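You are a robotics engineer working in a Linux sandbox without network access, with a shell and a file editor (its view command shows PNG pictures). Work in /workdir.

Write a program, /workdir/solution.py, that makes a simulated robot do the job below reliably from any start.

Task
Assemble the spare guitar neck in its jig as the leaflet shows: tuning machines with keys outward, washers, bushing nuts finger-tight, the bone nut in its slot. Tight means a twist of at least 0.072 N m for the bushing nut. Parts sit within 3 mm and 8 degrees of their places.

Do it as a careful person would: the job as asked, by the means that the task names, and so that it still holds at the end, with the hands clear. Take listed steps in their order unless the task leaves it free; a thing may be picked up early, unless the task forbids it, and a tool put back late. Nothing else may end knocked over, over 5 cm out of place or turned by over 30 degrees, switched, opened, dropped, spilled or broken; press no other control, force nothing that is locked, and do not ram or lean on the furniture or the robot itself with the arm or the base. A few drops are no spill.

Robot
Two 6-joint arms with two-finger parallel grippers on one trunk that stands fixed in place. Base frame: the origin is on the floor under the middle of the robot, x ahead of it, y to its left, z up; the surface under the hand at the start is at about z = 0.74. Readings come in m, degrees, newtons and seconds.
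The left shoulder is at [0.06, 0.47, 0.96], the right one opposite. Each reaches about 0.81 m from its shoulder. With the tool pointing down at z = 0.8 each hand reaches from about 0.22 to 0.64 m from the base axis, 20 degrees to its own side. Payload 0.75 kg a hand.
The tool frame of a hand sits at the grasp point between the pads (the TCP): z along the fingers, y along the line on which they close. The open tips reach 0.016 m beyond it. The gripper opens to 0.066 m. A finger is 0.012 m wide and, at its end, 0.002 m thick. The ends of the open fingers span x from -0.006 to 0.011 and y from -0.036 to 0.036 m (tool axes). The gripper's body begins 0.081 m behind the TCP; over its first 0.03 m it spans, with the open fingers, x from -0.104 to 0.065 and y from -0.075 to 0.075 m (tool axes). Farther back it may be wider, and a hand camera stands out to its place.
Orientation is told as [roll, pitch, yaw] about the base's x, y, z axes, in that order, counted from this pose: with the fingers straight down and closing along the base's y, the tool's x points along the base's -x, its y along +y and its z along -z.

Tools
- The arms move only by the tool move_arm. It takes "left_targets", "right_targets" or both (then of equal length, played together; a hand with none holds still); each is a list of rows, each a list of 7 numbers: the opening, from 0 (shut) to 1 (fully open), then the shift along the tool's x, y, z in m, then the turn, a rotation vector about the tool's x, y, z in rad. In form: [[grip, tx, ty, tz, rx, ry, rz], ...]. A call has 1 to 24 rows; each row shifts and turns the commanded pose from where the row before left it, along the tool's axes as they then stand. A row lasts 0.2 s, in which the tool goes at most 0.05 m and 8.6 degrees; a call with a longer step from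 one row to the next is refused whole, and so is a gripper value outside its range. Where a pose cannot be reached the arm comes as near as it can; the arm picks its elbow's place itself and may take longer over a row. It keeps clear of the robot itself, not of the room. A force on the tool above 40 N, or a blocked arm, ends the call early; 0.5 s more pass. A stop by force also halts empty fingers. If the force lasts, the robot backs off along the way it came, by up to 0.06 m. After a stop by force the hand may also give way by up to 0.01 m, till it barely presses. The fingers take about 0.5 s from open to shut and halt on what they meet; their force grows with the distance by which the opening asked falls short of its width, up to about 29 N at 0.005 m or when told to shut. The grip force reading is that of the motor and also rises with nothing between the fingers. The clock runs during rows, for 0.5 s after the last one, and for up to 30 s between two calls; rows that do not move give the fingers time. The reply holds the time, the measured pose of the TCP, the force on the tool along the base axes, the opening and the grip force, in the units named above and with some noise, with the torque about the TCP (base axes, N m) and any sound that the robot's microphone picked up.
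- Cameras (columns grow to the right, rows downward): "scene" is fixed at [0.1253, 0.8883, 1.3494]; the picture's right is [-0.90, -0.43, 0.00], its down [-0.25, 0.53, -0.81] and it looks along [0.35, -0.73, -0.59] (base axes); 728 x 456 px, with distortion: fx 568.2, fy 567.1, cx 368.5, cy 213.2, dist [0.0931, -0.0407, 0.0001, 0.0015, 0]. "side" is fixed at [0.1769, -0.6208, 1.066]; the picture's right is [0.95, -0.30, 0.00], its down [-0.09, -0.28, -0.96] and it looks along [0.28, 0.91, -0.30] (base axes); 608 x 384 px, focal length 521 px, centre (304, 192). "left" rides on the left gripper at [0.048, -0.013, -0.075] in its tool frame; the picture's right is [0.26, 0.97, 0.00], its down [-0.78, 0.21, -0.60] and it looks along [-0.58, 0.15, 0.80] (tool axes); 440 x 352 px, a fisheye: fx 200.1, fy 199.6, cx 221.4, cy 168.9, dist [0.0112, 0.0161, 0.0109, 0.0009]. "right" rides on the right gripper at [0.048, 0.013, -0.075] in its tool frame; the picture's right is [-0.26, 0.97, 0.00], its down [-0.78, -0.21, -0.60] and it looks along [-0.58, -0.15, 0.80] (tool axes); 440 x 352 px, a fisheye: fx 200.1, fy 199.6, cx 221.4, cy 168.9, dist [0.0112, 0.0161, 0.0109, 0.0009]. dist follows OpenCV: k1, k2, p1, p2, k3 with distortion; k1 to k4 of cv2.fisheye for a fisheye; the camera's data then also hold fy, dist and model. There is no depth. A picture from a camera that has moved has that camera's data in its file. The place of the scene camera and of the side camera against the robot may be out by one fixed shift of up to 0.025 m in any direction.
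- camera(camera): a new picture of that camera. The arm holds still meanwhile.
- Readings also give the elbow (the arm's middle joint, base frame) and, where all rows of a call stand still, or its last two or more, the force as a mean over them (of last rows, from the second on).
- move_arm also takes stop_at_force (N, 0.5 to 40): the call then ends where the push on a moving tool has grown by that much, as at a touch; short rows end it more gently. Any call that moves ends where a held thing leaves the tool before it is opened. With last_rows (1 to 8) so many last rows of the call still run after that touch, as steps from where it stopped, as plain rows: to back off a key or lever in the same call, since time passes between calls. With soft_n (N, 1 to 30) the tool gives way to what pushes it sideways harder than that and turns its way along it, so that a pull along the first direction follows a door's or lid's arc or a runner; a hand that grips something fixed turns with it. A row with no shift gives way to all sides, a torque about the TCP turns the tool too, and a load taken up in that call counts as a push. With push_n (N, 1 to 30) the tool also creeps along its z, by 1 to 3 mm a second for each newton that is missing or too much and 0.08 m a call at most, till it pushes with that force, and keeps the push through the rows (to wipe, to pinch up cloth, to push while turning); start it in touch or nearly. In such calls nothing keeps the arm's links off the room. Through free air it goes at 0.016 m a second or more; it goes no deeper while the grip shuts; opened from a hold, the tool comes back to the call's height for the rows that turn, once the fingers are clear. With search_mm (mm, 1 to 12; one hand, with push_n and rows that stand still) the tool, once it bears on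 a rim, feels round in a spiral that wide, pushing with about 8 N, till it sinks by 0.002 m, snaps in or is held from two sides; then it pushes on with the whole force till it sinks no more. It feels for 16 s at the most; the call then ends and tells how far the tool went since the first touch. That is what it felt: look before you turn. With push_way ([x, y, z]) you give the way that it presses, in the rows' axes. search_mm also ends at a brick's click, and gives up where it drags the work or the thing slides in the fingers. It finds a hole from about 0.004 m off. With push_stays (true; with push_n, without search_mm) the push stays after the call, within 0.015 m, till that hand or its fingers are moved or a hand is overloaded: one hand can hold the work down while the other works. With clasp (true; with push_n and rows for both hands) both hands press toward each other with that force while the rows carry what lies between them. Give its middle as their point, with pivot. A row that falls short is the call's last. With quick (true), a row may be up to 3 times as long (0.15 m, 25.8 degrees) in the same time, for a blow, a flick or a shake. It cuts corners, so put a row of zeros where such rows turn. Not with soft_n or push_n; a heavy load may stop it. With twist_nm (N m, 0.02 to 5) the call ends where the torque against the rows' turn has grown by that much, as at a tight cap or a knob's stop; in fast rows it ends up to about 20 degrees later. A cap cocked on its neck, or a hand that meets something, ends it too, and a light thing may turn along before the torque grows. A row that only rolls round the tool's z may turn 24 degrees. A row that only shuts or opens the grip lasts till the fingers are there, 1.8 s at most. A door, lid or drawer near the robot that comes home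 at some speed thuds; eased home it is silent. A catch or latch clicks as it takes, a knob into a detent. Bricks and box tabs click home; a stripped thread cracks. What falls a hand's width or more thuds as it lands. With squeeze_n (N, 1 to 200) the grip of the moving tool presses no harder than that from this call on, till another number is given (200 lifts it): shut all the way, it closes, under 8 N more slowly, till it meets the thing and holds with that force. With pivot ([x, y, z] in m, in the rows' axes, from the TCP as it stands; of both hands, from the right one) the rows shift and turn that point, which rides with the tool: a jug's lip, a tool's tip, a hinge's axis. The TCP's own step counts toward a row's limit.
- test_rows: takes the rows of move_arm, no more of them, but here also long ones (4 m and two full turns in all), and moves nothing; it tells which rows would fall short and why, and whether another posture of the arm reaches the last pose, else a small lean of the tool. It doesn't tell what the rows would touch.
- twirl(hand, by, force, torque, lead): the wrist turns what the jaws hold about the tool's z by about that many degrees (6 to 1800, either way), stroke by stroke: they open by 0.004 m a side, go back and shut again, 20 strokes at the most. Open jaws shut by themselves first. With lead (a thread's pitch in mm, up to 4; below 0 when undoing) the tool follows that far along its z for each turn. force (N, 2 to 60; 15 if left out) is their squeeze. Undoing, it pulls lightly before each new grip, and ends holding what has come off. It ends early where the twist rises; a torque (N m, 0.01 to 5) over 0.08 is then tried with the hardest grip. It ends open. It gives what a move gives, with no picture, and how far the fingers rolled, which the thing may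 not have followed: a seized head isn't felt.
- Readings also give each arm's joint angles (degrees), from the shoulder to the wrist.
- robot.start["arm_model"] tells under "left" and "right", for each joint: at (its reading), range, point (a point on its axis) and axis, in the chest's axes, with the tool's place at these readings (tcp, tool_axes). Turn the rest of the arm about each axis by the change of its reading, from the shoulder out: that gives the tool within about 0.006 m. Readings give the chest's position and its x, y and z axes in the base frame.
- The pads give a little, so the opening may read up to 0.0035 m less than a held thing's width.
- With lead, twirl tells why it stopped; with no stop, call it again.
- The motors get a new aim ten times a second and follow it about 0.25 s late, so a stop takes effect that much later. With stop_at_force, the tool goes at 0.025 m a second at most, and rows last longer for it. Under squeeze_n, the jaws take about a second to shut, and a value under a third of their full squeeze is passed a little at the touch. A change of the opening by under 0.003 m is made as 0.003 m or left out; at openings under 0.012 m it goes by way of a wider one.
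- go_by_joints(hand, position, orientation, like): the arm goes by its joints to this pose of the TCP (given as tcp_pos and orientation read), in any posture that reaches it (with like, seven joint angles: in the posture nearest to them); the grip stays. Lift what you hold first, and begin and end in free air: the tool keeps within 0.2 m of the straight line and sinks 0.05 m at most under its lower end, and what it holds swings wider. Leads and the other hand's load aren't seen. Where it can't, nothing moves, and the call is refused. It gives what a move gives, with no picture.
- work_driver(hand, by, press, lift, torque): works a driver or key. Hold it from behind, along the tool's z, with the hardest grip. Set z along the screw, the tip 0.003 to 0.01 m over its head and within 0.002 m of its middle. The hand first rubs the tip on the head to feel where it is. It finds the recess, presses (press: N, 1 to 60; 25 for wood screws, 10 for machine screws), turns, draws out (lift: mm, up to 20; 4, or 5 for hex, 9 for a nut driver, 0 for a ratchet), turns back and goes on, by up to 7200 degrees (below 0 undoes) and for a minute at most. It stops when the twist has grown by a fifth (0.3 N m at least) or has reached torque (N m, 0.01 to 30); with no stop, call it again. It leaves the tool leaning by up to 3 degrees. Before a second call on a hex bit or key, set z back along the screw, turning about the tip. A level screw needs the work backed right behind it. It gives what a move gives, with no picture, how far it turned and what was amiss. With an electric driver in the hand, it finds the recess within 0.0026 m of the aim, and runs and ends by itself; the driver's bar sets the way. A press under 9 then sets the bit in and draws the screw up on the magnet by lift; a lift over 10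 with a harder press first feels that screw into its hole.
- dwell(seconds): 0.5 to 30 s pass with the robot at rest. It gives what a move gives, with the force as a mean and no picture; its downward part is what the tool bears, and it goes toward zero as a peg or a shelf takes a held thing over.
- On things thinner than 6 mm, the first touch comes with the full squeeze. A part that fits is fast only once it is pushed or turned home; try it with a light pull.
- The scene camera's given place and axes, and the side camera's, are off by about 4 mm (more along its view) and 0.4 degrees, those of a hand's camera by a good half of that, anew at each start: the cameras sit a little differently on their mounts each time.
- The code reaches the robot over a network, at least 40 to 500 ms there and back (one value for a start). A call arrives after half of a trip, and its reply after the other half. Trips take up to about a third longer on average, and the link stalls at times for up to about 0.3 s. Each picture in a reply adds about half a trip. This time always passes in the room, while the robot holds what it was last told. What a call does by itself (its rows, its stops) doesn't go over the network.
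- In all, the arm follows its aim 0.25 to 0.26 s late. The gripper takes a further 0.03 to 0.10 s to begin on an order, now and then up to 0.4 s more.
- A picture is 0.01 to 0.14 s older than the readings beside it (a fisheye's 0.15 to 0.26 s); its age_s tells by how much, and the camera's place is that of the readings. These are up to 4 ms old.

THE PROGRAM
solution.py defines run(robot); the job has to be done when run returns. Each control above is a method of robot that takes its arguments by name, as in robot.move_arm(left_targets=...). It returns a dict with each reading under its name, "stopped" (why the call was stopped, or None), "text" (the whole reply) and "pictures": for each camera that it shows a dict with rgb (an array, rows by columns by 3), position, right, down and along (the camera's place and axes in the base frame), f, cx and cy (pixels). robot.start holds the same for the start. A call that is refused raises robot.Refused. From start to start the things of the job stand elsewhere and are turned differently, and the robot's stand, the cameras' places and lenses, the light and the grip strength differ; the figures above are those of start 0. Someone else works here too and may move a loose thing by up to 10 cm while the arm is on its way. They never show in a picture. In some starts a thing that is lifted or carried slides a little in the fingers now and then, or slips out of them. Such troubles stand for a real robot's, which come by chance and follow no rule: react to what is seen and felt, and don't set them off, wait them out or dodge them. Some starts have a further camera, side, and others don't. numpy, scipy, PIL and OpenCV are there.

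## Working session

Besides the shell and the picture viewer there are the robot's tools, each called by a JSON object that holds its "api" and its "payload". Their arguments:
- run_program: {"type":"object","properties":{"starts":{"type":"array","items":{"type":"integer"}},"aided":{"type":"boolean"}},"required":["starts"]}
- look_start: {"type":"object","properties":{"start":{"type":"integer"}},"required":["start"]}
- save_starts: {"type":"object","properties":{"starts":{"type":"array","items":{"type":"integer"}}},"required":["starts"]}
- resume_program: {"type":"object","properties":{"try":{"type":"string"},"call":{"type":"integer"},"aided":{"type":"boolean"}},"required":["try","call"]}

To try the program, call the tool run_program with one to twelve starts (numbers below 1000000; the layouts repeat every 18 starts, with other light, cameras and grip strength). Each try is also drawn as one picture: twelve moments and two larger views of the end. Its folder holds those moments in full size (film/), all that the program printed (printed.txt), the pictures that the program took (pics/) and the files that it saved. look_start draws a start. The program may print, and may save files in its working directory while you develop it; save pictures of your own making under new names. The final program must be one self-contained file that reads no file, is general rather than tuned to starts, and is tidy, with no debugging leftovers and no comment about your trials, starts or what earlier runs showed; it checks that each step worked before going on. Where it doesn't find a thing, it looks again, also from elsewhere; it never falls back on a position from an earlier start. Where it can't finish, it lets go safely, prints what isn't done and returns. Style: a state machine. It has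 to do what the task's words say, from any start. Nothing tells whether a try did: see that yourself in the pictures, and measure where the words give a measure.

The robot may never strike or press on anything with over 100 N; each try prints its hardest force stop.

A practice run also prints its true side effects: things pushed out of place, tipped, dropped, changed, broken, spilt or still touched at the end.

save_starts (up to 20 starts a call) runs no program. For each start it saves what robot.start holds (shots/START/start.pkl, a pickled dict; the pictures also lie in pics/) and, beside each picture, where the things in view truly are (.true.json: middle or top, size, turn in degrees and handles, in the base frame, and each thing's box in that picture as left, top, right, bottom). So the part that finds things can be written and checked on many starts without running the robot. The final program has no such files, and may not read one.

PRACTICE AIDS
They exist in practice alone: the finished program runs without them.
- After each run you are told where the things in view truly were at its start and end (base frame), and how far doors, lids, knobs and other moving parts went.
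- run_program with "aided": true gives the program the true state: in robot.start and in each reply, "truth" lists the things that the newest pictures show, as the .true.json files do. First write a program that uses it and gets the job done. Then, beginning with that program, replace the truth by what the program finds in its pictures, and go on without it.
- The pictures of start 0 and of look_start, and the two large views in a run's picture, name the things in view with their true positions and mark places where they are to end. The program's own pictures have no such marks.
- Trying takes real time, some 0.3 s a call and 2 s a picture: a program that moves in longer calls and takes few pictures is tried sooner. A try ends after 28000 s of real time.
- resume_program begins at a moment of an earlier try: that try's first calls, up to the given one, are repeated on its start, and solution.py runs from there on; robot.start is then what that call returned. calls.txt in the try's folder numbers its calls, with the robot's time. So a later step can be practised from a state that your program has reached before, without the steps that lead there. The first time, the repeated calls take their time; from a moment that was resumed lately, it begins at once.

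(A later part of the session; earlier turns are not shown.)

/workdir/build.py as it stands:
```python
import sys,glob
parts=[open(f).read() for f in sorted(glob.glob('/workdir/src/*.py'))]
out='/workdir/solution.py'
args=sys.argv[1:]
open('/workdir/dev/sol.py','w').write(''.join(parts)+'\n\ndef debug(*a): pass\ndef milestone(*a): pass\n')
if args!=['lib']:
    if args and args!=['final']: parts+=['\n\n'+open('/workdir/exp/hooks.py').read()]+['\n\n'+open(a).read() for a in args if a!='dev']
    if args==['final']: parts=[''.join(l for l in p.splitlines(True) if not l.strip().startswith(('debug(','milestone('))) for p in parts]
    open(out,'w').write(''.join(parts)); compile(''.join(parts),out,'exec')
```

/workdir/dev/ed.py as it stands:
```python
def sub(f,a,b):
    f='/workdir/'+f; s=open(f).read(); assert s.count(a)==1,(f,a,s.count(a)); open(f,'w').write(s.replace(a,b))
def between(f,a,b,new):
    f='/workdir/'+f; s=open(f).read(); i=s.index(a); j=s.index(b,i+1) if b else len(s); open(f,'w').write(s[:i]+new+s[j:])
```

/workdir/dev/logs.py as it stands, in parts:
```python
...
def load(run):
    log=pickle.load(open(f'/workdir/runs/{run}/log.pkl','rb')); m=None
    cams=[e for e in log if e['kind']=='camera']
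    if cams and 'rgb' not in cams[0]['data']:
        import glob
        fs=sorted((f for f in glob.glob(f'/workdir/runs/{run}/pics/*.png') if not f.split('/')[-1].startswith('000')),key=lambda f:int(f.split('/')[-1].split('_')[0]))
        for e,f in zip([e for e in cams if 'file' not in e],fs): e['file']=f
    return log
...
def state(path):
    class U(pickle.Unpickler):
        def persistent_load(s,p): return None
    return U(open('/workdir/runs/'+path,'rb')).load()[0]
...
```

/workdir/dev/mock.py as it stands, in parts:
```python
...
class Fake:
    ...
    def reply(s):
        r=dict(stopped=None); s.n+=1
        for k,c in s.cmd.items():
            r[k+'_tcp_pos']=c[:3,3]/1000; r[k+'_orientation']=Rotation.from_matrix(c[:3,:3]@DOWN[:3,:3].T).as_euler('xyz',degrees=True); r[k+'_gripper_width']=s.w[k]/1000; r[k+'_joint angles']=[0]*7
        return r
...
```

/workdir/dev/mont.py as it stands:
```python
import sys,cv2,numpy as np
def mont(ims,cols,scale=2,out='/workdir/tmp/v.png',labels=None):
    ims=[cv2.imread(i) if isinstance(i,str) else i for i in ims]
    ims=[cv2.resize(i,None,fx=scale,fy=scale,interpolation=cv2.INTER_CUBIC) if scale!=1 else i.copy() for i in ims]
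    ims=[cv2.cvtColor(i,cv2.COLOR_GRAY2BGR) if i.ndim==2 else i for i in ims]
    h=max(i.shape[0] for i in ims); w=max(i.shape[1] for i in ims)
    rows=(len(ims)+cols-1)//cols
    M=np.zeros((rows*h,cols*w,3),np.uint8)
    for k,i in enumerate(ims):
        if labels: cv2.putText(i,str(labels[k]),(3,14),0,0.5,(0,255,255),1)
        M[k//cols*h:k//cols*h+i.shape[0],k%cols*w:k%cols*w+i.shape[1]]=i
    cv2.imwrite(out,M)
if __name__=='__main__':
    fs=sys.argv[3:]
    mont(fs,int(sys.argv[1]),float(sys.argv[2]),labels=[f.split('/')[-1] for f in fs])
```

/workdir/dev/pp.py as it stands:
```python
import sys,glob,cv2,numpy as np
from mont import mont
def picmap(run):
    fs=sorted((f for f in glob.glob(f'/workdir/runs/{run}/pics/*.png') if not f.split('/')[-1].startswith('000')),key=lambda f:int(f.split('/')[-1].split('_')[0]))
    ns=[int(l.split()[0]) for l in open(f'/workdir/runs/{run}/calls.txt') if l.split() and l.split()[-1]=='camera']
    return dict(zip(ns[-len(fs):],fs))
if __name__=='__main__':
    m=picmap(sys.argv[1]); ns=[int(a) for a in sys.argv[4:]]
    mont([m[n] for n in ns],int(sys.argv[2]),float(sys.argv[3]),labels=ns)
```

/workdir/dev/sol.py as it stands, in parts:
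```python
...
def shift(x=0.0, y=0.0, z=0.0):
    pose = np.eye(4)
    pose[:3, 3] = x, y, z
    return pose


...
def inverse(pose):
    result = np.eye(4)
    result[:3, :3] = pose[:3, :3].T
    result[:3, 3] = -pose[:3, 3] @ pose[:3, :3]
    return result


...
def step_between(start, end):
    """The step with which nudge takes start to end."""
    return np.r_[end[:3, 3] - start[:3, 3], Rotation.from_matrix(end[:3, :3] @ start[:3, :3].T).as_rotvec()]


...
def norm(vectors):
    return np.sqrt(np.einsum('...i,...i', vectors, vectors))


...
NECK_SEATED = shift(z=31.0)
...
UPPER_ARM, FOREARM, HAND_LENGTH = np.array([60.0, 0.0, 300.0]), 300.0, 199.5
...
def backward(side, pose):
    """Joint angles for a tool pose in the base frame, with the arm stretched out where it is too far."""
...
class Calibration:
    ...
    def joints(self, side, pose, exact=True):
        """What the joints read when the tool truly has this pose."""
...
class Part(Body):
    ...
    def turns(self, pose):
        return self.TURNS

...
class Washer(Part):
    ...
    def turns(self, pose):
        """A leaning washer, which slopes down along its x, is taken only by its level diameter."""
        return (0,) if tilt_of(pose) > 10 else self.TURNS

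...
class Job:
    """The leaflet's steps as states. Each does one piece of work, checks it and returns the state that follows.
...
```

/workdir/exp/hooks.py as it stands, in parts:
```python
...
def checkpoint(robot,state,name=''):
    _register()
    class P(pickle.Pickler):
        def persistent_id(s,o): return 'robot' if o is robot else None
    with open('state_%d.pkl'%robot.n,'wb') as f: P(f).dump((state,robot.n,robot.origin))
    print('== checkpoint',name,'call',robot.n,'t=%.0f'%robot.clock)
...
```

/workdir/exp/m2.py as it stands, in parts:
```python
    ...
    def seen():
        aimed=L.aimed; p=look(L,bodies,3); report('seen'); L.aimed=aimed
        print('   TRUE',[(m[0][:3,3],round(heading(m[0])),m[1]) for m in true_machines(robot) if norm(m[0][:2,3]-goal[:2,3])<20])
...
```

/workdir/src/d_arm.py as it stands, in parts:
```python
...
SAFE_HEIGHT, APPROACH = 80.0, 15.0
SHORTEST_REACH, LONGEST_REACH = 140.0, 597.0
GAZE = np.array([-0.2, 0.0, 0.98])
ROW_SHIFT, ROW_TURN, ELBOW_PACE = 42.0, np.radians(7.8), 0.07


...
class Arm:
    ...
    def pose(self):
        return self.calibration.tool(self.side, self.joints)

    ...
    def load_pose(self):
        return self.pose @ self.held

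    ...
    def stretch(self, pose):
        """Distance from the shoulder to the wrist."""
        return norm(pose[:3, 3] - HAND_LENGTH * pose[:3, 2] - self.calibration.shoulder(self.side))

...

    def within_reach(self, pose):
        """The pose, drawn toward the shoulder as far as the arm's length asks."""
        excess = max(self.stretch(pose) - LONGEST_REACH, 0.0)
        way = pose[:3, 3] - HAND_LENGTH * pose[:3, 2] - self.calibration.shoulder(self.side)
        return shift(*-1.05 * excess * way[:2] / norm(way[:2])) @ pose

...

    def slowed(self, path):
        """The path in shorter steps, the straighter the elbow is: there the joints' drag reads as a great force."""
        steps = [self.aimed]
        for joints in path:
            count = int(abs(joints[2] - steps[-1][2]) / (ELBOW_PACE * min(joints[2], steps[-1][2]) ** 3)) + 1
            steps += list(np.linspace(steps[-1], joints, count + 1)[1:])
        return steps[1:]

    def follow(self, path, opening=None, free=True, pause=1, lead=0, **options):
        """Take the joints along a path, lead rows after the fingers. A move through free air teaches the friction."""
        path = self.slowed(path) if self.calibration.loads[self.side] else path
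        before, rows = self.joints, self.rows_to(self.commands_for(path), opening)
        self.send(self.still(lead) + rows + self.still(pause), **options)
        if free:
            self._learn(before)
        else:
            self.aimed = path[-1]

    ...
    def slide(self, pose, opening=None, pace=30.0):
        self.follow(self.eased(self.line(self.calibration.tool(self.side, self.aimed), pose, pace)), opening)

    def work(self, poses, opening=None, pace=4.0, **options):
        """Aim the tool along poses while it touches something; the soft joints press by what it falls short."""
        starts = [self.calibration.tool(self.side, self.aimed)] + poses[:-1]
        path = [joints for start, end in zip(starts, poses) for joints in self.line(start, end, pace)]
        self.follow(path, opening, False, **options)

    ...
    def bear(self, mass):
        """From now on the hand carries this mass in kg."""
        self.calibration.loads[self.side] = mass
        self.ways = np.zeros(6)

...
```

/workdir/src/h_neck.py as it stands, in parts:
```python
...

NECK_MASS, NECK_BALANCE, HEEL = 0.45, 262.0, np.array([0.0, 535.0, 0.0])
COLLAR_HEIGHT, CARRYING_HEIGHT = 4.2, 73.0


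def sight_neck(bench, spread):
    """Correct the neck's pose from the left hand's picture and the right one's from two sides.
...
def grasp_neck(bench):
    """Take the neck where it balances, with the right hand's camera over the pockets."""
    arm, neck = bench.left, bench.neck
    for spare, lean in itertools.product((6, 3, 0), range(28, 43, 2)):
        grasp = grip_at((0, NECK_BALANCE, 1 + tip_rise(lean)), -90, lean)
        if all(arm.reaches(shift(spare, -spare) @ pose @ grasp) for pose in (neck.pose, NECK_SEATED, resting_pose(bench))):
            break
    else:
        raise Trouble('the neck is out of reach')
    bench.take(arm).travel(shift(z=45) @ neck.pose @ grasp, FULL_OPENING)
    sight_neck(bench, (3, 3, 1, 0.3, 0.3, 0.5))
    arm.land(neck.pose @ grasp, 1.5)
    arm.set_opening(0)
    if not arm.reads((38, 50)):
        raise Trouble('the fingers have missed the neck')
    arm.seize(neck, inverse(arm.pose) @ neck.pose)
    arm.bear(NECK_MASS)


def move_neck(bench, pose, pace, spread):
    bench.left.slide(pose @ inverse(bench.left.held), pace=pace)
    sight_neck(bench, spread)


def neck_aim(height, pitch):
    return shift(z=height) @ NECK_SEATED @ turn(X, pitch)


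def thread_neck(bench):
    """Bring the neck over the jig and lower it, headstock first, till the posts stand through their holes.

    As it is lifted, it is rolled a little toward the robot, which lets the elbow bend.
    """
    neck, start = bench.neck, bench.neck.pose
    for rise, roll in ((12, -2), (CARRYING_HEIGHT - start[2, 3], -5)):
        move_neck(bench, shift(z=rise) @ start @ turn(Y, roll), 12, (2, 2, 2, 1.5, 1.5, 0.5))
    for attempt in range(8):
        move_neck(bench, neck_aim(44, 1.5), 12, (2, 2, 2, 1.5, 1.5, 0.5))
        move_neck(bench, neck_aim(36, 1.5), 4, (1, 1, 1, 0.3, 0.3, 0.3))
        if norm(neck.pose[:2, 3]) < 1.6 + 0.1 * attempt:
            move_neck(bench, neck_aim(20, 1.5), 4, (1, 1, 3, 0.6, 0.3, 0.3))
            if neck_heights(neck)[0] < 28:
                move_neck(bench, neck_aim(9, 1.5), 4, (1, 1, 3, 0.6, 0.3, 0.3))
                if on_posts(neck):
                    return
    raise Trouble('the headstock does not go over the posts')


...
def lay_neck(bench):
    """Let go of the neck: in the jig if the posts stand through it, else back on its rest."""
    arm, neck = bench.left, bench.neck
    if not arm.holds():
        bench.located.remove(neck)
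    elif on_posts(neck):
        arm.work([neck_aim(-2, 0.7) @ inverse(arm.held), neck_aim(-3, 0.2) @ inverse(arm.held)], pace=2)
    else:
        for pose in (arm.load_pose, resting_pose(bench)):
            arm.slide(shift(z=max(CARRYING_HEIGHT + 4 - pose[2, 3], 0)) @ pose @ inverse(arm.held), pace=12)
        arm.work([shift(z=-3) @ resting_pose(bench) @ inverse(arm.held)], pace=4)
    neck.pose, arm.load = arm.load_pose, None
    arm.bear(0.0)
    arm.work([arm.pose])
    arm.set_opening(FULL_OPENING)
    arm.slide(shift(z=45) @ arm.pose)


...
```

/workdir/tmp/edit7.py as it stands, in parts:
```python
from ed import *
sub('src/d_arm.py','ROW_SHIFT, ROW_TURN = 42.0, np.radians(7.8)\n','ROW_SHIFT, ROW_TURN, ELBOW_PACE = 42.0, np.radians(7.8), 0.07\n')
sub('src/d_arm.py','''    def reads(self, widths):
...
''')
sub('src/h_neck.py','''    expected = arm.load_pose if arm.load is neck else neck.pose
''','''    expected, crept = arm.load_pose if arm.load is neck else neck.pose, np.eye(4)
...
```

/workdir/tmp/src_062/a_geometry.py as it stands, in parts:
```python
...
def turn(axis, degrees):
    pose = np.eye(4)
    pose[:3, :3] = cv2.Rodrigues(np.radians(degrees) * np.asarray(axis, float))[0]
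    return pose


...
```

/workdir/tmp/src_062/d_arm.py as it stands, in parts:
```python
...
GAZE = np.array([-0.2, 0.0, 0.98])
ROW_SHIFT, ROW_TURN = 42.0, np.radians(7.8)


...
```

```bash
cd /workdir && cat > tmp/edit8.py <<'E'
from ed import *
sub('src/d_arm.py','ROW_SHIFT, ROW_TURN, ELBOW_PACE = 42.0, np.radians(7.8), 0.07\n','ROW_SHIFT, ROW_TURN = 42.0, np.radians(7.8)\n')
sub('src/d_arm.py','SHORTEST_REACH, LONGEST_REACH = 140.0, 597.0','SHORTEST_REACH, EASY_REACH, LONGEST_REACH = 140.0, 545.0, 597.0')
between('src/d_arm.py','    def slowed(self','    def follow(','')
sub('src/d_arm.py','''        path = self.slowed(path) if self.calibration.loads[self.side] else path
''','')
sub('src/d_arm.py','''    def within_reach(self, pose):
        """The pose, drawn toward the shoulder as far as the arm's length asks."""
        excess = max(self.stretch(pose) - LONGEST_REACH, 0.0)
''','''    def within_reach(self, pose, reach=LONGEST_REACH):
        """The pose, drawn toward the shoulder as far as the arm's reach asks."""
        excess = max(self.stretch(pose) - reach, 0.0)
''')
sub('src/d_arm.py','''    def work(self, poses,''','''    def draw_in(self, pose):
        """Go to a pose that is drawn in till the elbow is well bent, with shoulder and elbow taking turns.

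        Where they turn against each other in a loaded arm that is nearly straight, their friction reads as a force
        that stops it. So the one that waits is eased the way that the other goes.
        """
        goal = self.calibration.joints(self.side, self.within_reach(pose, EASY_REACH))
        stairs = np.linspace(self.aimed, goal, int(abs(goal[2] - self.aimed[2]) / np.radians(4)) + 2)
        ease, path = np.radians([0, 0.1, 0.1, 0, 0, 0]), []
        for start, end in zip(stairs, stairs[1:]):
            raised = np.r_[start[0], end[1], start[2:]]
            path += [*np.linspace(start, raised, 4) - ease, raised - ease, *np.linspace(raised, end, 4), end]
        self.follow(path)

    def work(self, poses,''')
between('src/h_neck.py','def thread_neck(bench):','    for attempt in range(8):','''def thread_neck(bench):
    """Bring the neck over the jig and lower it, headstock first, till the posts stand through their holes."""
    arm, neck, start = bench.left, bench.neck, bench.neck.pose
    move_neck(bench, shift(z=12) @ start, 12, (2, 2, 2, 1.5, 1.5, 0.5))
    arm.slide(shift(z=CARRYING_HEIGHT - neck.pose[2, 3]) @ arm.pose, pace=12)
    arm.draw_in(shift(z=CARRYING_HEIGHT - start[2, 3]) @ start @ inverse(arm.held))
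    sight_neck(bench, (2, 2, 2, 1.5, 1.5, 0.5))
''')
E
dev/py tmp/edit8.py; cat > exp/carry.py <<'E'
import time as _time
def experiment(robot):
    t0=_time.time(); job=Job(robot); bench=job.bench
    while job.state.__name__!='machines': job.state=job.state()
    arm,neck=bench.left,bench.neck
    def tell(tag): print(tag,'el %.0f'%np.degrees(arm.joints[2]),'F %.0f'%norm(np.array(arm.reply['left_ft_force'])),'neck',arm.load_pose[:3,3].round(0),np.degrees(step_between(NECK_SEATED,arm.load_pose)[3:]).round(1))
    grasp_neck(bench); tell('grasp'); start=neck.pose
    checkpoint(robot,job)
    move_neck(bench, shift(z=12) @ start, 12, (2, 2, 2, 1.5, 1.5, 0.5)); tell('lift')
    arm.slide(shift(z=CARRYING_HEIGHT - neck.pose[2, 3]) @ arm.pose, pace=12); tell('lift')
    far=shift(z=CARRYING_HEIGHT - start[2, 3]) @ start @ inverse(arm.held)
    arm.draw_in(far); tell('drawn')
    sight_neck(bench, (2, 2, 2, 1.5, 1.5, 0.5)); tell('seen')
    move_neck(bench, neck_aim(44, 1.5), 12, (2, 2, 2, 1.5, 1.5, 0.5)); tell('over')
    home=shift(z=5)@far
    for k,elbow in enumerate((35,31,31,28,33)):
        if _time.time()-t0>420: break
        dx=next(d for d in np.arange(-30,120,0.25) if np.degrees(bench.calibration.joints('left',shift(d)@home)[2])<elbow)
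        try:
            arm.slide(shift(-30)@home,pace=12)
            arm.follow([bench.calibration.joints('left',shift(d)@home) for d in np.linspace(-30,dx,20)]); tell('out')
            if k==1:
                follow=arm.follow; seen=[]
                def staged(path):
                    for i in range(0,len(path),5):
                        follow(path[i:i+5],pause=0); seen.append('%.0f:%.0fN z%.0f'%(np.degrees(arm.joints[2]),norm(np.array(arm.reply['left_ft_force'])),arm.load_pose[2,3]))
                arm.follow=staged; arm.draw_in(shift(dx)@home); del arm.follow; print(' '.join(seen))
            else: arm.draw_in(shift(dx)@home)
            tell('in')
        except Stopped as e:
            tell('STOP at target %d'%elbow); print(str(e)[:100]); break
    try: lay_neck(bench)
    except Trouble as e: print(e)
E
python3 build.py exp/carry.py
```

```text
(no output)
```

{"api": "run_program", "payload": {"starts": [376,372,373,369]}}

```text
start 376: the program ran to its end; ended at 203 s after 107 calls; force stops 2, the hardest at 40 N; side effects: nk neck is still touched; picture: runs/064_start376/film.png
truly, at the start (base frame, m): guitar neck middle [0.583, 0.115, 0.775], turned -90.0 degrees; tuning machine middle [0.326, 0.403, 0.76], turned -12.0 degrees; washer middle [0.335, 0.013, 0.749], turned -100.0 degrees; tuning machine middle [0.337, 0.337, 0.76], turned -141.0 degrees; washer middle [0.333, -0.022, 0.749], turned -91.0 degrees; tuning machine middle [0.341, 0.28, 0.76], turned -81.0 degrees; washer middle [0.321, -0.079, 0.749], turned -101.0 degrees; tuning machine middle [0.321, 0.218, 0.76], turned -111.0 degrees; washer middle [0.353, -0.093, 0.757], turned -90.0 degrees; tuning machine middle [0.4, 0.366, 0.76],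 turned 122.0 degrees; washer middle [0.364, -0.13, 0.753], turned -96.0 degrees; tuning machine middle [0.372, 0.14, 0.76], turned -118.0 degrees; washer middle [0.323, -0.169, 0.749], turned -96.0 degrees; bone nut middle [0.333, -0.203, 0.76], turned -90.0 degrees; bushing nut middle [0.347, 0.048, 0.754], turned -90.0 degrees; bushing nut middle [0.412, -0.075, 0.746], turned -26.0 degrees
truly, at the end (base frame, m): guitar neck middle [0.593, 0.122, 0.792], turned -89.0 degrees; tuning machine middle [0.326, 0.403, 0.76], turned -12.0 degrees; washer middle [0.335, 0.013, 0.749], turned -100.0 degrees; tuning machine middle [0.337, 0.337, 0.76], turned -141.0 degrees; washer middle [0.333, -0.022, 0.749], turned -91.0 degrees; tuning machine middle [0.341, 0.28, 0.76], turned -81.0 degrees; washer middle [0.321, -0.079, 0.749], turned -101.0 degrees; tuning machine middle [0.321, 0.218, 0.76], turned -111.0 degrees; washer middle [0.353, -0.093, 0.757], turned -90.0 degrees; tuning machine middle [0.4, 0.366, 0.76], turned 122.0 degrees; washer middle [0.364, -0.13, 0.753], turned -96.0 degrees; tuning machine middle [0.372, 0.14, 0.76], turned -118.0 degrees; washer middle [0.323, -0.169, 0.749], turned -96.0 degrees; bone nut middle [0.333, -0.203, 0.76], turned -90.0 degrees; bushing nut middle [0.347, 0.048, 0.754], turned -90.0 degrees; bushing nut middle [0.412, -0.075, 0.746], turned -26.0 degrees
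grasp el 53 F 10 neck [116.   0.  21.] [ 0.1 -0.2 -0.2]
== checkpoint  call 80 t=149
lift el 53 F 23 neck [116.   2.  30.] [ 0.8  0.2 -0.2]
lift el 52 F 12 neck [113.   3.  67.] [ 1.1  0.8 -0.3]
drawn el 64 F 5 neck [95. 10. 67.] [ 0.1  0.2 -0.2]
seen el 64 F 5 neck [95. 10. 68.] [-0.7 -0.4 -0.1]
over el 89 F 16 neck [-3.  0. 74.] [ 1.3  1.4 -0.2]
out el 36 F 19 neck [143.  -1.  77.] [-0.9  0.7  0. ]
STOP at target 35 el 35 F 18 neck [144.   1.  82.] [-0.5  0.6 -0.1]
stopped in row 6 (left hand): the force on the tool passed its limit at 40 N (the readings are from 
stopped in row 3 (left hand): the force on the tool passed its limit at 40 N (the readings are from after the stop); the commanded pose is now the measured one

start 372: the program ran to its end; ended at 313 s after 143 calls; force stops 1, the hardest at 40 N; side effects: none; picture: runs/064_start372/film.png
truly, at the start (base frame, m): guitar neck middle [0.633, 0.215, 0.775], turned -90.0 degrees; tuning machine middle [0.349, 0.547, 0.76], turned -159.0 degrees; washer middle [0.406, 0.128, 0.749], turned -99.0 degrees; tuning machine middle [0.378, 0.429, 0.76], turned 170.0 degrees; washer middle [0.384, 0.093, 0.749], turned -99.0 degrees; tuning machine middle [0.427, 0.509, 0.76], turned -51.0 degrees; washer middle [0.378, 0.042, 0.749], turned -64.0 degrees; tuning machine middle [0.418, 0.276, 0.76], turned -39.0 degrees; washer middle [0.391, 0.008, 0.753], turned -97.0 degrees; tuning machine middle [0.339, 0.342, 0.76], turned -32.0 degrees; washer middle [0.403, -0.029, 0.757], turned -90.0 degrees; tuning machine middle [0.462, 0.11, 0.76], turned -180.0 degrees; washer middle [0.377, -0.068, 0.749], turned -59.0 degrees; bone nut middle [0.383, -0.103, 0.76], turned -90.0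 degrees; bushing nut middle [0.589, 0.363, 0.746], turned 70.0 degrees; bushing nut middle [0.421, 0.192, 0.746], turned 21.0 degrees
truly, at the end (base frame, m): guitar neck middle [0.633, 0.215, 0.775], turned -89.0 degrees; tuning machine middle [0.349, 0.547, 0.76], turned -159.0 degrees; washer middle [0.406, 0.128, 0.749], turned -99.0 degrees; tuning machine middle [0.378, 0.429, 0.76], turned 170.0 degrees; washer middle [0.384, 0.093, 0.749], turned -99.0 degrees; tuning machine middle [0.427, 0.509, 0.76], turned -51.0 degrees; washer middle [0.378, 0.042, 0.749], turned -64.0 degrees; tuning machine middle [0.418, 0.276, 0.76], turned -39.0 degrees; washer middle [0.391, 0.008, 0.753], turned -97.0 degrees; tuning machine middle [0.339, 0.342, 0.76], turned -32.0 degrees; washer middle [0.403, -0.029, 0.757], turned -90.0 degrees; tuning machine middle [0.462, 0.11, 0.76], turned -180.0 degrees; washer middle [0.377, -0.068, 0.749], turned -59.0 degrees; bone nut middle [0.383, -0.103, 0.76], turned -90.0 degrees; bushing nut middle [0.589, 0.363, 0.746], turned 70.0 degrees; bushing nut middle [0.421, 0.192, 0.746], turned 21.0 degrees
grasp el 40 F 12 neck [117.  -0.  23.] [-0.  -0.2 -0. ]
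== checkpoint  call 80 t=156
lift el 41 F 26 neck [112.   2.  24.] [ 0.3  0.9 -0.2]
lift el 40 F 12 neck [110.   1.  67.] [ 0.1  1.7 -0.2]
drawn el 64 F 5 neck [71. 10. 66.] [0.4 0.4 0. ]
seen el 64 F 5 neck [70. 11. 65.] [ 0.5  0.  -0.1]
over el 87 F 16 neck [-2.  1. 72.] [ 1.6  0.8 -0.3]
out el 35 F 20 neck [119.  -1.  76.] [ 0.   0.5 -0.1]
in el 65 F 3 neck [71. 12. 77.] [ 0.  -0.1 -0.2]
out el 32 F 22 neck [124.  -1.  77.] [ 0.   0.2 -0. ]
32:18N z100 37:9N z68 35:17N z102 40:6N z74 38:19N z105 43:5N z75 43:13N z101 46:7N z76 46:20N z105 50:3N z78 49:10N z100 53:21N z79 53:11N z98 57:20N z80 57:11N z99 61:10N z80 60:11N z98 64:17N z80
in el 64 F 17 neck [75. 13. 80.] [ 0.3 -0.5  0. ]
out el 32 F 22 neck [122.  -0.  75.] [ 0.1  0.5 -0.2]
in el 64 F 2 neck [72. 13. 76.] [ 0.2 -0.  -0.1]
out el 29 F 21 neck [125.  -0.  73.] [ 0.3  0.5 -0. ]
STOP at target 28 el 30 F 14 neck [123.   3.  62.] [1.1 1.4 0.2]
stopped in row 4 (left hand): the force on the tool passed its limit at 40 N (the readings are from

start 373: the program ran to its end; ended at 236 s after 109 calls; force stops 1, the hardest at 40 N; side effects: nk neck is still touched; picture: runs/064_start373/film.png
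truly, at the start (base frame, m): guitar neck middle [0.583, 0.115, 0.775], turned -90.0 degrees; tuning machine middle [0.34, 0.323, 0.76], turned 84.0 degrees; washer middle [0.364, 0.018, 0.753], turned -84.0 degrees; tuning machine middle [0.319, 0.394, 0.76], turned -53.0 degrees; washer middle [0.353, -0.021, 0.757], turned -90.0 degrees; tuning machine middle [0.293, 0.243, 0.76], turned -87.0 degrees; washer middle [0.326, -0.056, 0.749], turned -107.0 degrees; tuning machine middle [0.406, 0.277, 0.76], turned 163.0 degrees; washer middle [0.353, -0.093, 0.757], turned -90.0 degrees; tuning machine middle [0.314, 0.139, 0.76], turned 100.0 degrees; washer middle [0.353, -0.129, 0.757], turned -90.0 degrees; tuning machine middle [0.401, -0.141, 0.76], turned 131.0 degrees; washer middle [0.327, -0.167, 0.749], turned -91.0 degrees; bone nut middle [0.333, -0.203, 0.76], turned -90.0 degrees; bushing nut middle [0.535, 0.158, 0.746], turned 179.0 degrees; bushing nut middle [0.395, 0.044, 0.746], turned -138.0 degrees
truly, at the end (base frame, m): guitar neck middle [0.609, 0.121, 0.824], turned -90.0 degrees; tuning machine middle [0.34, 0.323, 0.76], turned 84.0 degrees; washer middle [0.364, 0.018, 0.753], turned -84.0 degrees; tuning machine middle [0.319, 0.394, 0.76], turned -53.0 degrees; washer middle [0.353, -0.021, 0.757], turned -90.0 degrees; tuning machine middle [0.293, 0.243, 0.76], turned -87.0 degrees; washer middle [0.326, -0.056, 0.749], turned -107.0 degrees; tuning machine middle [0.406, 0.277, 0.76], turned 163.0 degrees; washer middle [0.353, -0.093, 0.757], turned -90.0 degrees; tuning machine middle [0.314, 0.139, 0.76], turned 100.0 degrees; washer middle [0.353, -0.129, 0.757], turned -90.0 degrees; tuning machine middle [0.401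, -0.141, 0.76], turned 131.0 degrees; washer middle [0.327, -0.167, 0.749], turned -91.0 degrees; bone nut middle [0.333, -0.203, 0.76], turned -90.0 degrees; bushing nut middle [0.535, 0.158, 0.746], turned 179.0 degrees; bushing nut middle [0.395, 0.044, 0.746], turned -138.0 degrees
grasp el 52 F 8 neck [116.  -0.  22.] [ 0.1  0.1 -0. ]
== checkpoint  call 80 t=160
lift el 52 F 15 neck [113.  -1.  28.] [ 0.2  0.9 -0.4]
lift el 52 F 11 neck [111.   2.  66.] [ 0.4  1.3 -0.5]
drawn el 65 F 6 neck [93. 12. 64.] [0.5 0.5 0.1]
seen el 65 F 6 neck [93. 15. 63.] [ 0.7 -0.3  0. ]
over el 89 F 16 neck [-2.  0. 73.] [ 1.3  1.2 -0. ]
out el 36 F 20 neck [143.   3.  74.] [ 0.2  0.2 -0. ]
in el 65 F 9 neck [95. 23. 67.] [0.5 0.8 0. ]
out el 32 F 23 neck [146.   2.  74.] [ 0.3  0.3 -0. ]
STOP at target 31 el 32 F 19 neck [143.   6.  67.] [ 1.3  1.2 -0.1]
stopped in row 4 (left hand): the force on the tool passed its limit at 40 N (the readings are from 
CRASH TypeError('experiment.<locals>.staged() takes 1 positional argument but 2 were given') [('run', 2941), ('experiment', 3035), ('lay_neck', 2281), ('slide', 1007)]

start 369: the program ran to its end; ended at 326 s after 139 calls; force stops 2, the hardest at 40 N; side effects: nk neck is still touched; picture: runs/064_start369/film.png
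truly, at the start (base frame, m): guitar neck middle [0.633, 0.215, 0.775], turned -90.0 degrees; tuning machine middle [0.406, 0.526, 0.76], turned 86.0 degrees; washer middle [0.413, 0.128, 0.749], turned -89.0 degrees; tuning machine middle [0.364, 0.388, 0.76], turned -116.0 degrees; washer middle [0.383, 0.093, 0.749], turned -89.0 degrees; tuning machine middle [0.436, 0.369, 0.76], turned -20.0 degrees; washer middle [0.403, 0.043, 0.757], turned -90.0 degrees; tuning machine middle [0.369, 0.269, 0.76], turned -69.0 degrees; washer middle [0.389, 0.005, 0.749], turned -76.0 degrees; tuning machine middle [0.388, 0.448, 0.76], turned -59.0 degrees; washer middle [0.403, -0.029, 0.757], turned -90.0 degrees; tuning machine middle [0.441, 0.19, 0.76], turned -167.0 degrees; washer middle [0.403, -0.065, 0.757], turned -90.0 degrees; bone nut middle [0.383, -0.103, 0.76], turned -90.0 degrees; bushing nut middle [0.423, 0.258, 0.746], turned -6.0 degrees; bushing nut middle [0.569, 0.131, 0.746], turned 50.0 degrees
truly, at the end (base frame, m): guitar neck middle [0.631, 0.219, 0.81], turned -90.0 degrees; tuning machine middle [0.406, 0.526, 0.76], turned 86.0 degrees; washer middle [0.413, 0.128, 0.749], turned -89.0 degrees; tuning machine middle [0.364, 0.388, 0.76], turned -116.0 degrees; washer middle [0.383, 0.093, 0.749], turned -89.0 degrees; tuning machine middle [0.436, 0.369, 0.76], turned -20.0 degrees; washer middle [0.403, 0.043, 0.757], turned -90.0 degrees; tuning machine middle [0.369, 0.269, 0.76], turned -69.0 degrees; washer middle [0.389, 0.005, 0.749], turned -76.0 degrees; tuning machine middle [0.388, 0.448, 0.76], turned -59.0 degrees; washer middle [0.403, -0.029, 0.757], turned -90.0 degrees; tuning machine middle [0.441, 0.19, 0.76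], turned -167.0 degrees; washer middle [0.403, -0.065, 0.757], turned -90.0 degrees; bone nut middle [0.383, -0.103, 0.76], turned -90.0 degrees; bushing nut middle [0.423, 0.258, 0.746], turned -6.0 degrees; bushing nut middle [0.569, 0.131, 0.746], turned 50.0 degrees
grasp el 41 F 12 neck [116.  -0.  23.] [-0.1 -0.2 -0.1]
== checkpoint  call 80 t=169
lift el 41 F 27 neck [112.   1.  26.] [-0.   0.5 -0.3]
lift el 39 F 11 neck [111.   2.  68.] [ 0.1  1.1 -0.4]
drawn el 64 F 2 neck [71. 11. 68.] [0.2 0.2 0.1]
seen el 64 F 2 neck [70. 11. 68.] [ 0.2  0.1 -0. ]
over el 87 F 16 neck [-0.  1. 72.] [ 1.6  0.3 -0.1]
out el 34 F 22 neck [120.  -3.  76.] [-0.1  0.5  0. ]
in el 64 F 3 neck [73. 11. 76.] [-0.1  0.1  0.1]
out el 31 F 23 neck [122.  -2.  76.] [ 0.   0.  -0.6]
29:14N z100 35:26N z76 33:12N z100 38:22N z79 38:12N z99 42:22N z81 41:10N z103 45:23N z80 46:20N z103 49:5N z77 49:15N z100 53:20N z81 53:11N z104 57:4N z76 57:11N z101 60:2N z80 61:18N z101 64:3N z78
in el 64 F 3 neck [71. 12. 78.] [-0.1 -0.2 -0.2]
out el 31 F 22 neck [125.  -3.  79.] [-0.3 -0.4 -0.1]
in el 64 F 3 neck [71. 12. 79.] [-0.2 -0.4 -0.2]
out el 29 F 22 neck [126.  -2.  76.] [ 0.1 -0.1 -0.1]
STOP at target 28 el 29 F 8 neck [127.   0.  75.] [0.4 0.3 0.3]
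stopped in row 6 (left hand): the force on the tool passed its limit at 40 N (the readings are from 
stopped in row 5 (left hand): the force on the tool passed its limit at 40 N (the readings are from after the stop); the commanded pose is now the measured one
```

```bash
cd /workdir && cat > tmp/c9.py <<'E'
from logs import *
import sys
run=sys.argv[1]; lo,hi=int(sys.argv[2]),int(sys.argv[3])
for e in load(run):
    if 'n' in e and lo<=e['n']<=hi and e['kind']!='camera' and e.get('side')=='left':
        r=e['reply']; j=np.degrees(e['joints']); c=np.degrees(backward('left',e['command']))
        print(e['n'],e['kind'][:2],'t=%.1f'%e['clock'],len(e['args'].get('left_targets',[])),'F',r['left_ft_force'],'M',r['left_wrist_torque'],'read',r['left_joint angles'][1:4],'j',j[1:3].round(2),'lag',(j-c)[[1,2,3,4]].round(2),(e.get('text') or '')[:0])
        if r['stopped']: print(e['text'][:900])
E
dev/py tmp/c9.py 064_start369 84 139
```

```text
87 mo t=181.3 8 F [2.5, -0.8, -10.5] M [-0.13, -0.11, -0.02] read [60.6, 0.0, 38.7] j [60.58 38.78] lag [4.03 0.45 0.8  0.48] 
90 mo t=198.0 23 F [1.1, -0.2, -1.6] M [0.09, 0.1, -0.02] read [47.5, 0.0, 64.4] j [47.43 64.45] lag [ 1.08  0.56  0.89 -0.07] 
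96 mo t=209.2 11 F [12.3, -2.9, -9.7] M [0.1, 0.03, -0.12] read [34.4, 0.0, 86.4] j [34.35 86.56] lag [2.89 0.33 0.78 0.04] 
102 mo t=220.8 12 F [-16.5, 3.6, -3.9] M [0.04, -0.17, 0.0] read [50.9, 0.0, 56.7] j [50.74 56.98] lag [ 0.93  1.96  0.32 -0.6 ] 
103 mo t=225.8 21 F [-21.2, 4.3, -4.7] M [-0.1, -0.1, -0.04] read [62.4, 0.0, 33.8] j [62.37 33.91] lag [1.74 0.52 0.56 0.38] 
107 mo t=245.2 9 F [1.2, -1.8, -1.9] M [0.04, 0.1, 0.06] read [47.3, 0.0, 63.5] j [47.24 63.55] lag [ 1.54 -0.18  0.84  0.24] 
108 mo t=247.3 6 F [-12.9, 3.1, -2.6] M [-0.04, 0.01, -0.1] read [51.3, 0.0, 55.7] j [51.2  55.86] lag [1.53 0.83 0.49 0.43] 
109 mo t=252.3 21 F [-21.9, 3.2, -4.1] M [0.01, -0.1, -0.05] read [63.9, 0.0, 30.7] j [63.89 30.68] lag [1.54 0.95 0.63 0.26] 
110 mo t=254.1 5 F [10.3, -2.7, -9.5] M [-0.1, -0.08, 0.05] read [62.9, 0.0, 28.7] j [62.71 29.01] lag [ 4.24 -0.4   0.72  0.66] 
111 mo t=255.8 5 F [24.4, -5.5, -8.5] M [0.13, 0.01, -0.02] read [62.1, 0.0, 34.3] j [61.91 34.59] lag [3.46 0.4  0.99 0.1 ] 
112 mo t=257.6 5 F [6.2, -0.7, -10.6] M [-0.12, -0.05, -0.06] read [60.6, 0.0, 33.3] j [60.56 33.45] lag [4.1  0.25 0.87 0.51] 
113 mo t=259.5 5 F [19.7, -5.0, -8.1] M [0.15, -0.03, 0.0] read [60.1, 0.0, 38.0] j [59.87 38.42] lag [ 3.4   0.54  0.77 -0.02] 
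114 mo t=261.3 5 F [3.0, -0.8, -11.3] M [-0.07, -0.03, -0.06] read [58.5, 0.0, 37.8] j [58.45 37.86] lag [3.94 0.85 0.81 0.15] 
115 mo t=263.0 5 F [19.9, -4.7, -7.1] M [0.11, 0.08, 0.03] read [58.2, 0.0, 41.5] j [57.98 41.82] lag [ 3.44  0.29  0.84 -0.14] 
116 mo t=264.8 5 F [0.2, 0.1, -10.0] M [0.03, -0.13, -0.03] read [56.4, 0.0, 41.2] j [56.33 41.39] lag [3.76 0.6  0.74 0.38] 
117 mo t=266.5 5 F [20.2, -5.6, -8.5] M [0.12, 0.13, 0.02] read [56.3, 0.0, 45.3] j [56.33 45.12] lag [ 3.68 -0.18  0.94  0.32] 
118 mo t=268.4 5 F [18.1, -4.4, -8.4] M [-0.08, 0.0, -0.07] read [54.3, 0.0, 45.3] j [54.11 45.58] lag [3.47 0.28 0.86 0.18] 
119 mo t=270.1 5 F [3.7, -0.8, -2.6] M [0.14, 0.14, -0.01] read [54.7, 0.0, 49.1] j [54.73 49.14] lag [1.74 0.03 0.68 0.35] 
120 mo t=271.9 5 F [11.8, -3.2, -9.2] M [-0.07, -0.07, -0.04] read [52.5, 0.0, 49.2] j [52.46 49.33] lag [ 3.72  0.29  0.74 -0.01] 
121 mo t=273.6 5 F [18.2, -4.4, -7.4] M [0.12, 0.1, 0.05] read [52.3, 0.0, 53.0] j [52.2  53.06] lag [3.37 0.21 0.92 0.08] 
122 mo t=275.4 5 F [2.7, -0.1, -11.0] M [-0.07, -0.1, 0.0] read [50.4, 0.0, 52.7] j [50.36 52.81] lag [3.49 0.71 0.77 0.38] 
123 mo t=277.2 5 F [1.3, -0.8, -3.4] M [0.05, -0.01, 0.09] read [50.5, 0.0, 57.1] j [50.49 57.14] lag [ 1.44  0.56  0.93 -0.14] 
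124 mo t=278.9 5 F [2.6, -0.6, -10.9] M [-0.06, -0.09, -0.02] read [48.5, 0.0, 56.8] j [48.43 56.98] lag [ 3.43  1.13  0.73 -0.13] 
125 mo t=280.7 5 F [0.6, -1.0, -1.8] M [0.15, 0.04, 0.04] read [48.8, 0.0, 60.1] j [48.66 60.21] lag [1.51 0.03 0.73 0.09] 
126 mo t=282.4 5 F [15.2, -4.2, -9.3] M [0.0, -0.07, 0.05] read [46.6, 0.0, 60.6] j [46.57 60.52] lag [ 3.45  0.38  0.76 -0.13] 
127 mo t=284.2 5 F [2.2, -0.5, -2.0] M [0.15, 0.05, -0.09] read [46.6, 0.0, 64.2] j [46.54 64.39] lag [ 1.33  0.43  0.73 -0.14] 
128 mo t=286.2 6 F [-14.9, 4.9, -3.1] M [-0.11, -0.07, -0.02] read [50.7, 0.0, 56.0] j [50.63 56.12] lag [1.42 0.69 0.67 0.35] 
129 mo t=291.2 21 F [-21.4, 5.0, -4.1] M [-0.08, -0.11, -0.05] read [63.6, 0.0, 31.2] j [63.53 31.21] lag [ 1.53  1.1   0.44 -0.22] 
133 mo t=312.5 19 F [-0.4, -0.1, -3.1] M [0.12, -0.09, 0.02] read [46.6, 0.0, 64.3] j [46.52 64.48] lag [ 1.27  0.57  0.6  -0.39] 
134 mo t=314.6 6 F [-16.4, 4.1, -3.6] M [-0.06, -0.09, 0.0] read [50.5, 0.0, 56.8] j [50.42 56.92] lag [ 1.18  1.51  0.32 -0.49] 
135 mo t=319.6 21 F [-20.9, 5.0, -3.5] M [-0.09, -0.12, -0.03] read [64.8, 0.0, 28.6] j [64.64 28.94] lag [ 0.95  2.27  0.67 -0.59] 
137 go t=322.4 0 F [-5.9, 1.4, -5.1] M [-0.02, -0.15, 0.0] read [64.8, 0.0, 28.6] j [64.85 28.53] lag [2.61 0.53 0.71 0.33] 
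139 go t=325.5 0 F [-10.7, 2.2, -7.5] M [-0.06, -0.11, -0.05] read [64.7, 0.0, 32.2] j [64.57 32.45] lag [2.47 1.16 0.69 0.16] 
```

```bash
cd /workdir && cat > tmp/edit9.py <<'E'
from ed import *
sub('src/d_arm.py','SHORTEST_REACH, EASY_REACH, LONGEST_REACH = 140.0, 545.0, 597.0','SHORTEST_REACH, LADEN_REACH, LONGEST_REACH = 140.0, 556.0, 597.0')
sub('src/d_arm.py','''    def within_reach(self, pose, reach=LONGEST_REACH):
        """The pose, drawn toward the shoulder as far as the arm's reach asks."""
        excess = max(self.stretch(pose) - reach, 0.0)
''','''    def within_reach(self, pose):
        """The pose, drawn toward the shoulder as far as the arm's length asks."""
        excess = max(self.stretch(pose) - LONGEST_REACH, 0.0)
''')
between('src/d_arm.py','    def draw_in(self','    def work(','')
between('src/h_neck.py','def thread_neck(bench):','    for attempt in range(8):','''def thread_neck(bench):
    """Bring the neck over the jig and lower it, headstock first, till the posts stand through their holes."""
    neck, start = bench.neck, bench.neck.pose
    for pose in (shift(z=12) @ start, shift(z=CARRYING_HEIGHT - start[2, 3]) @ start):
        move_neck(bench, pose, 12, (2, 2, 2, 1.5, 1.5, 0.5))
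''')
sub('src/h_neck.py','''    """Take the neck where it balances, with the right hand's camera over the pockets."""
''','''    """Take the neck where it balances, with the right hand's camera over the pockets.

    A neck that lies far off is first tilted on its near edge, which bends the elbow: in a straight arm under load,
    the joints' friction reads as a force that stops it.
    """
''')
sub('src/h_neck.py','''    arm.bear(NECK_MASS)
''','''    tilt = np.degrees(max(arm.stretch(arm.pose) - LADEN_REACH, 0) / HAND_LENGTH)
    neck.pose = neck.pose @ shift(*NEAR_EDGE) @ turn(Y, -tilt) @ shift(*-NEAR_EDGE)
    arm.work([neck.pose @ inverse(arm.held)])
    arm.bear(NECK_MASS)
''')
sub('src/h_neck.py','''NECK_MASS, NECK_BALANCE, HEEL = 0.45, 262.0, np.array([0.0, 535.0, 0.0])
COLLAR_HEIGHT, CARRYING_HEIGHT = 4.2, 73.0
''','''NECK_MASS, NECK_BALANCE, HEEL, NEAR_EDGE = 0.45, 262.0, 535.0 * Y, -30.0 * X
COLLAR_HEIGHT, CARRYING_HEIGHT = 4.2, 79.0
''')
sub('src/h_neck.py','max(CARRYING_HEIGHT + 4 - pose[2, 3], 0)','max(CARRYING_HEIGHT - pose[2, 3], 0)')
E
dev/py tmp/edit9.py; cat > exp/carry.py <<'E'
import time as _time
def experiment(robot):
    t0=_time.time(); job=Job(robot); bench=job.bench
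    while job.state.__name__!='machines': job.state=job.state()
    arm,neck=bench.left,bench.neck
    def tell(): return 'el %.0f F %.0f %s %s'%(np.degrees(arm.joints[2]),norm(np.array(arm.reply['left_ft_force'])),arm.load_pose[:3,3].round(0),np.degrees(step_between(NECK_SEATED,arm.load_pose)[3:]).round(1))
    for k in range(4):
        if _time.time()-t0>380: break
        out=[]
        try:
            grasp_neck(bench); out.append(tell()); start=neck.pose
            for pose in (shift(z=12) @ start, shift(z=CARRYING_HEIGHT - start[2, 3]) @ start,neck_aim(44,1.5)):
                move_neck(bench, pose, 12, (2, 2, 2, 1.5, 1.5, 0.5)); out.append(tell())
        except Trouble as e: out.append(repr(e)[:80])
        print(' | '.join(out))
        try: lay_neck(bench); sight_neck(bench,(3,3,3,1,1,1))
        except Trouble as e: print('lay',e); break
E
python3 build.py exp/carry.py && grep -n "^X, Y\|X, Y, Z" src/a_geometry.py
```

```text
15:X, Y, Z = np.eye(3)
210:                         for axis in (X, Y, Z)], -1)
```

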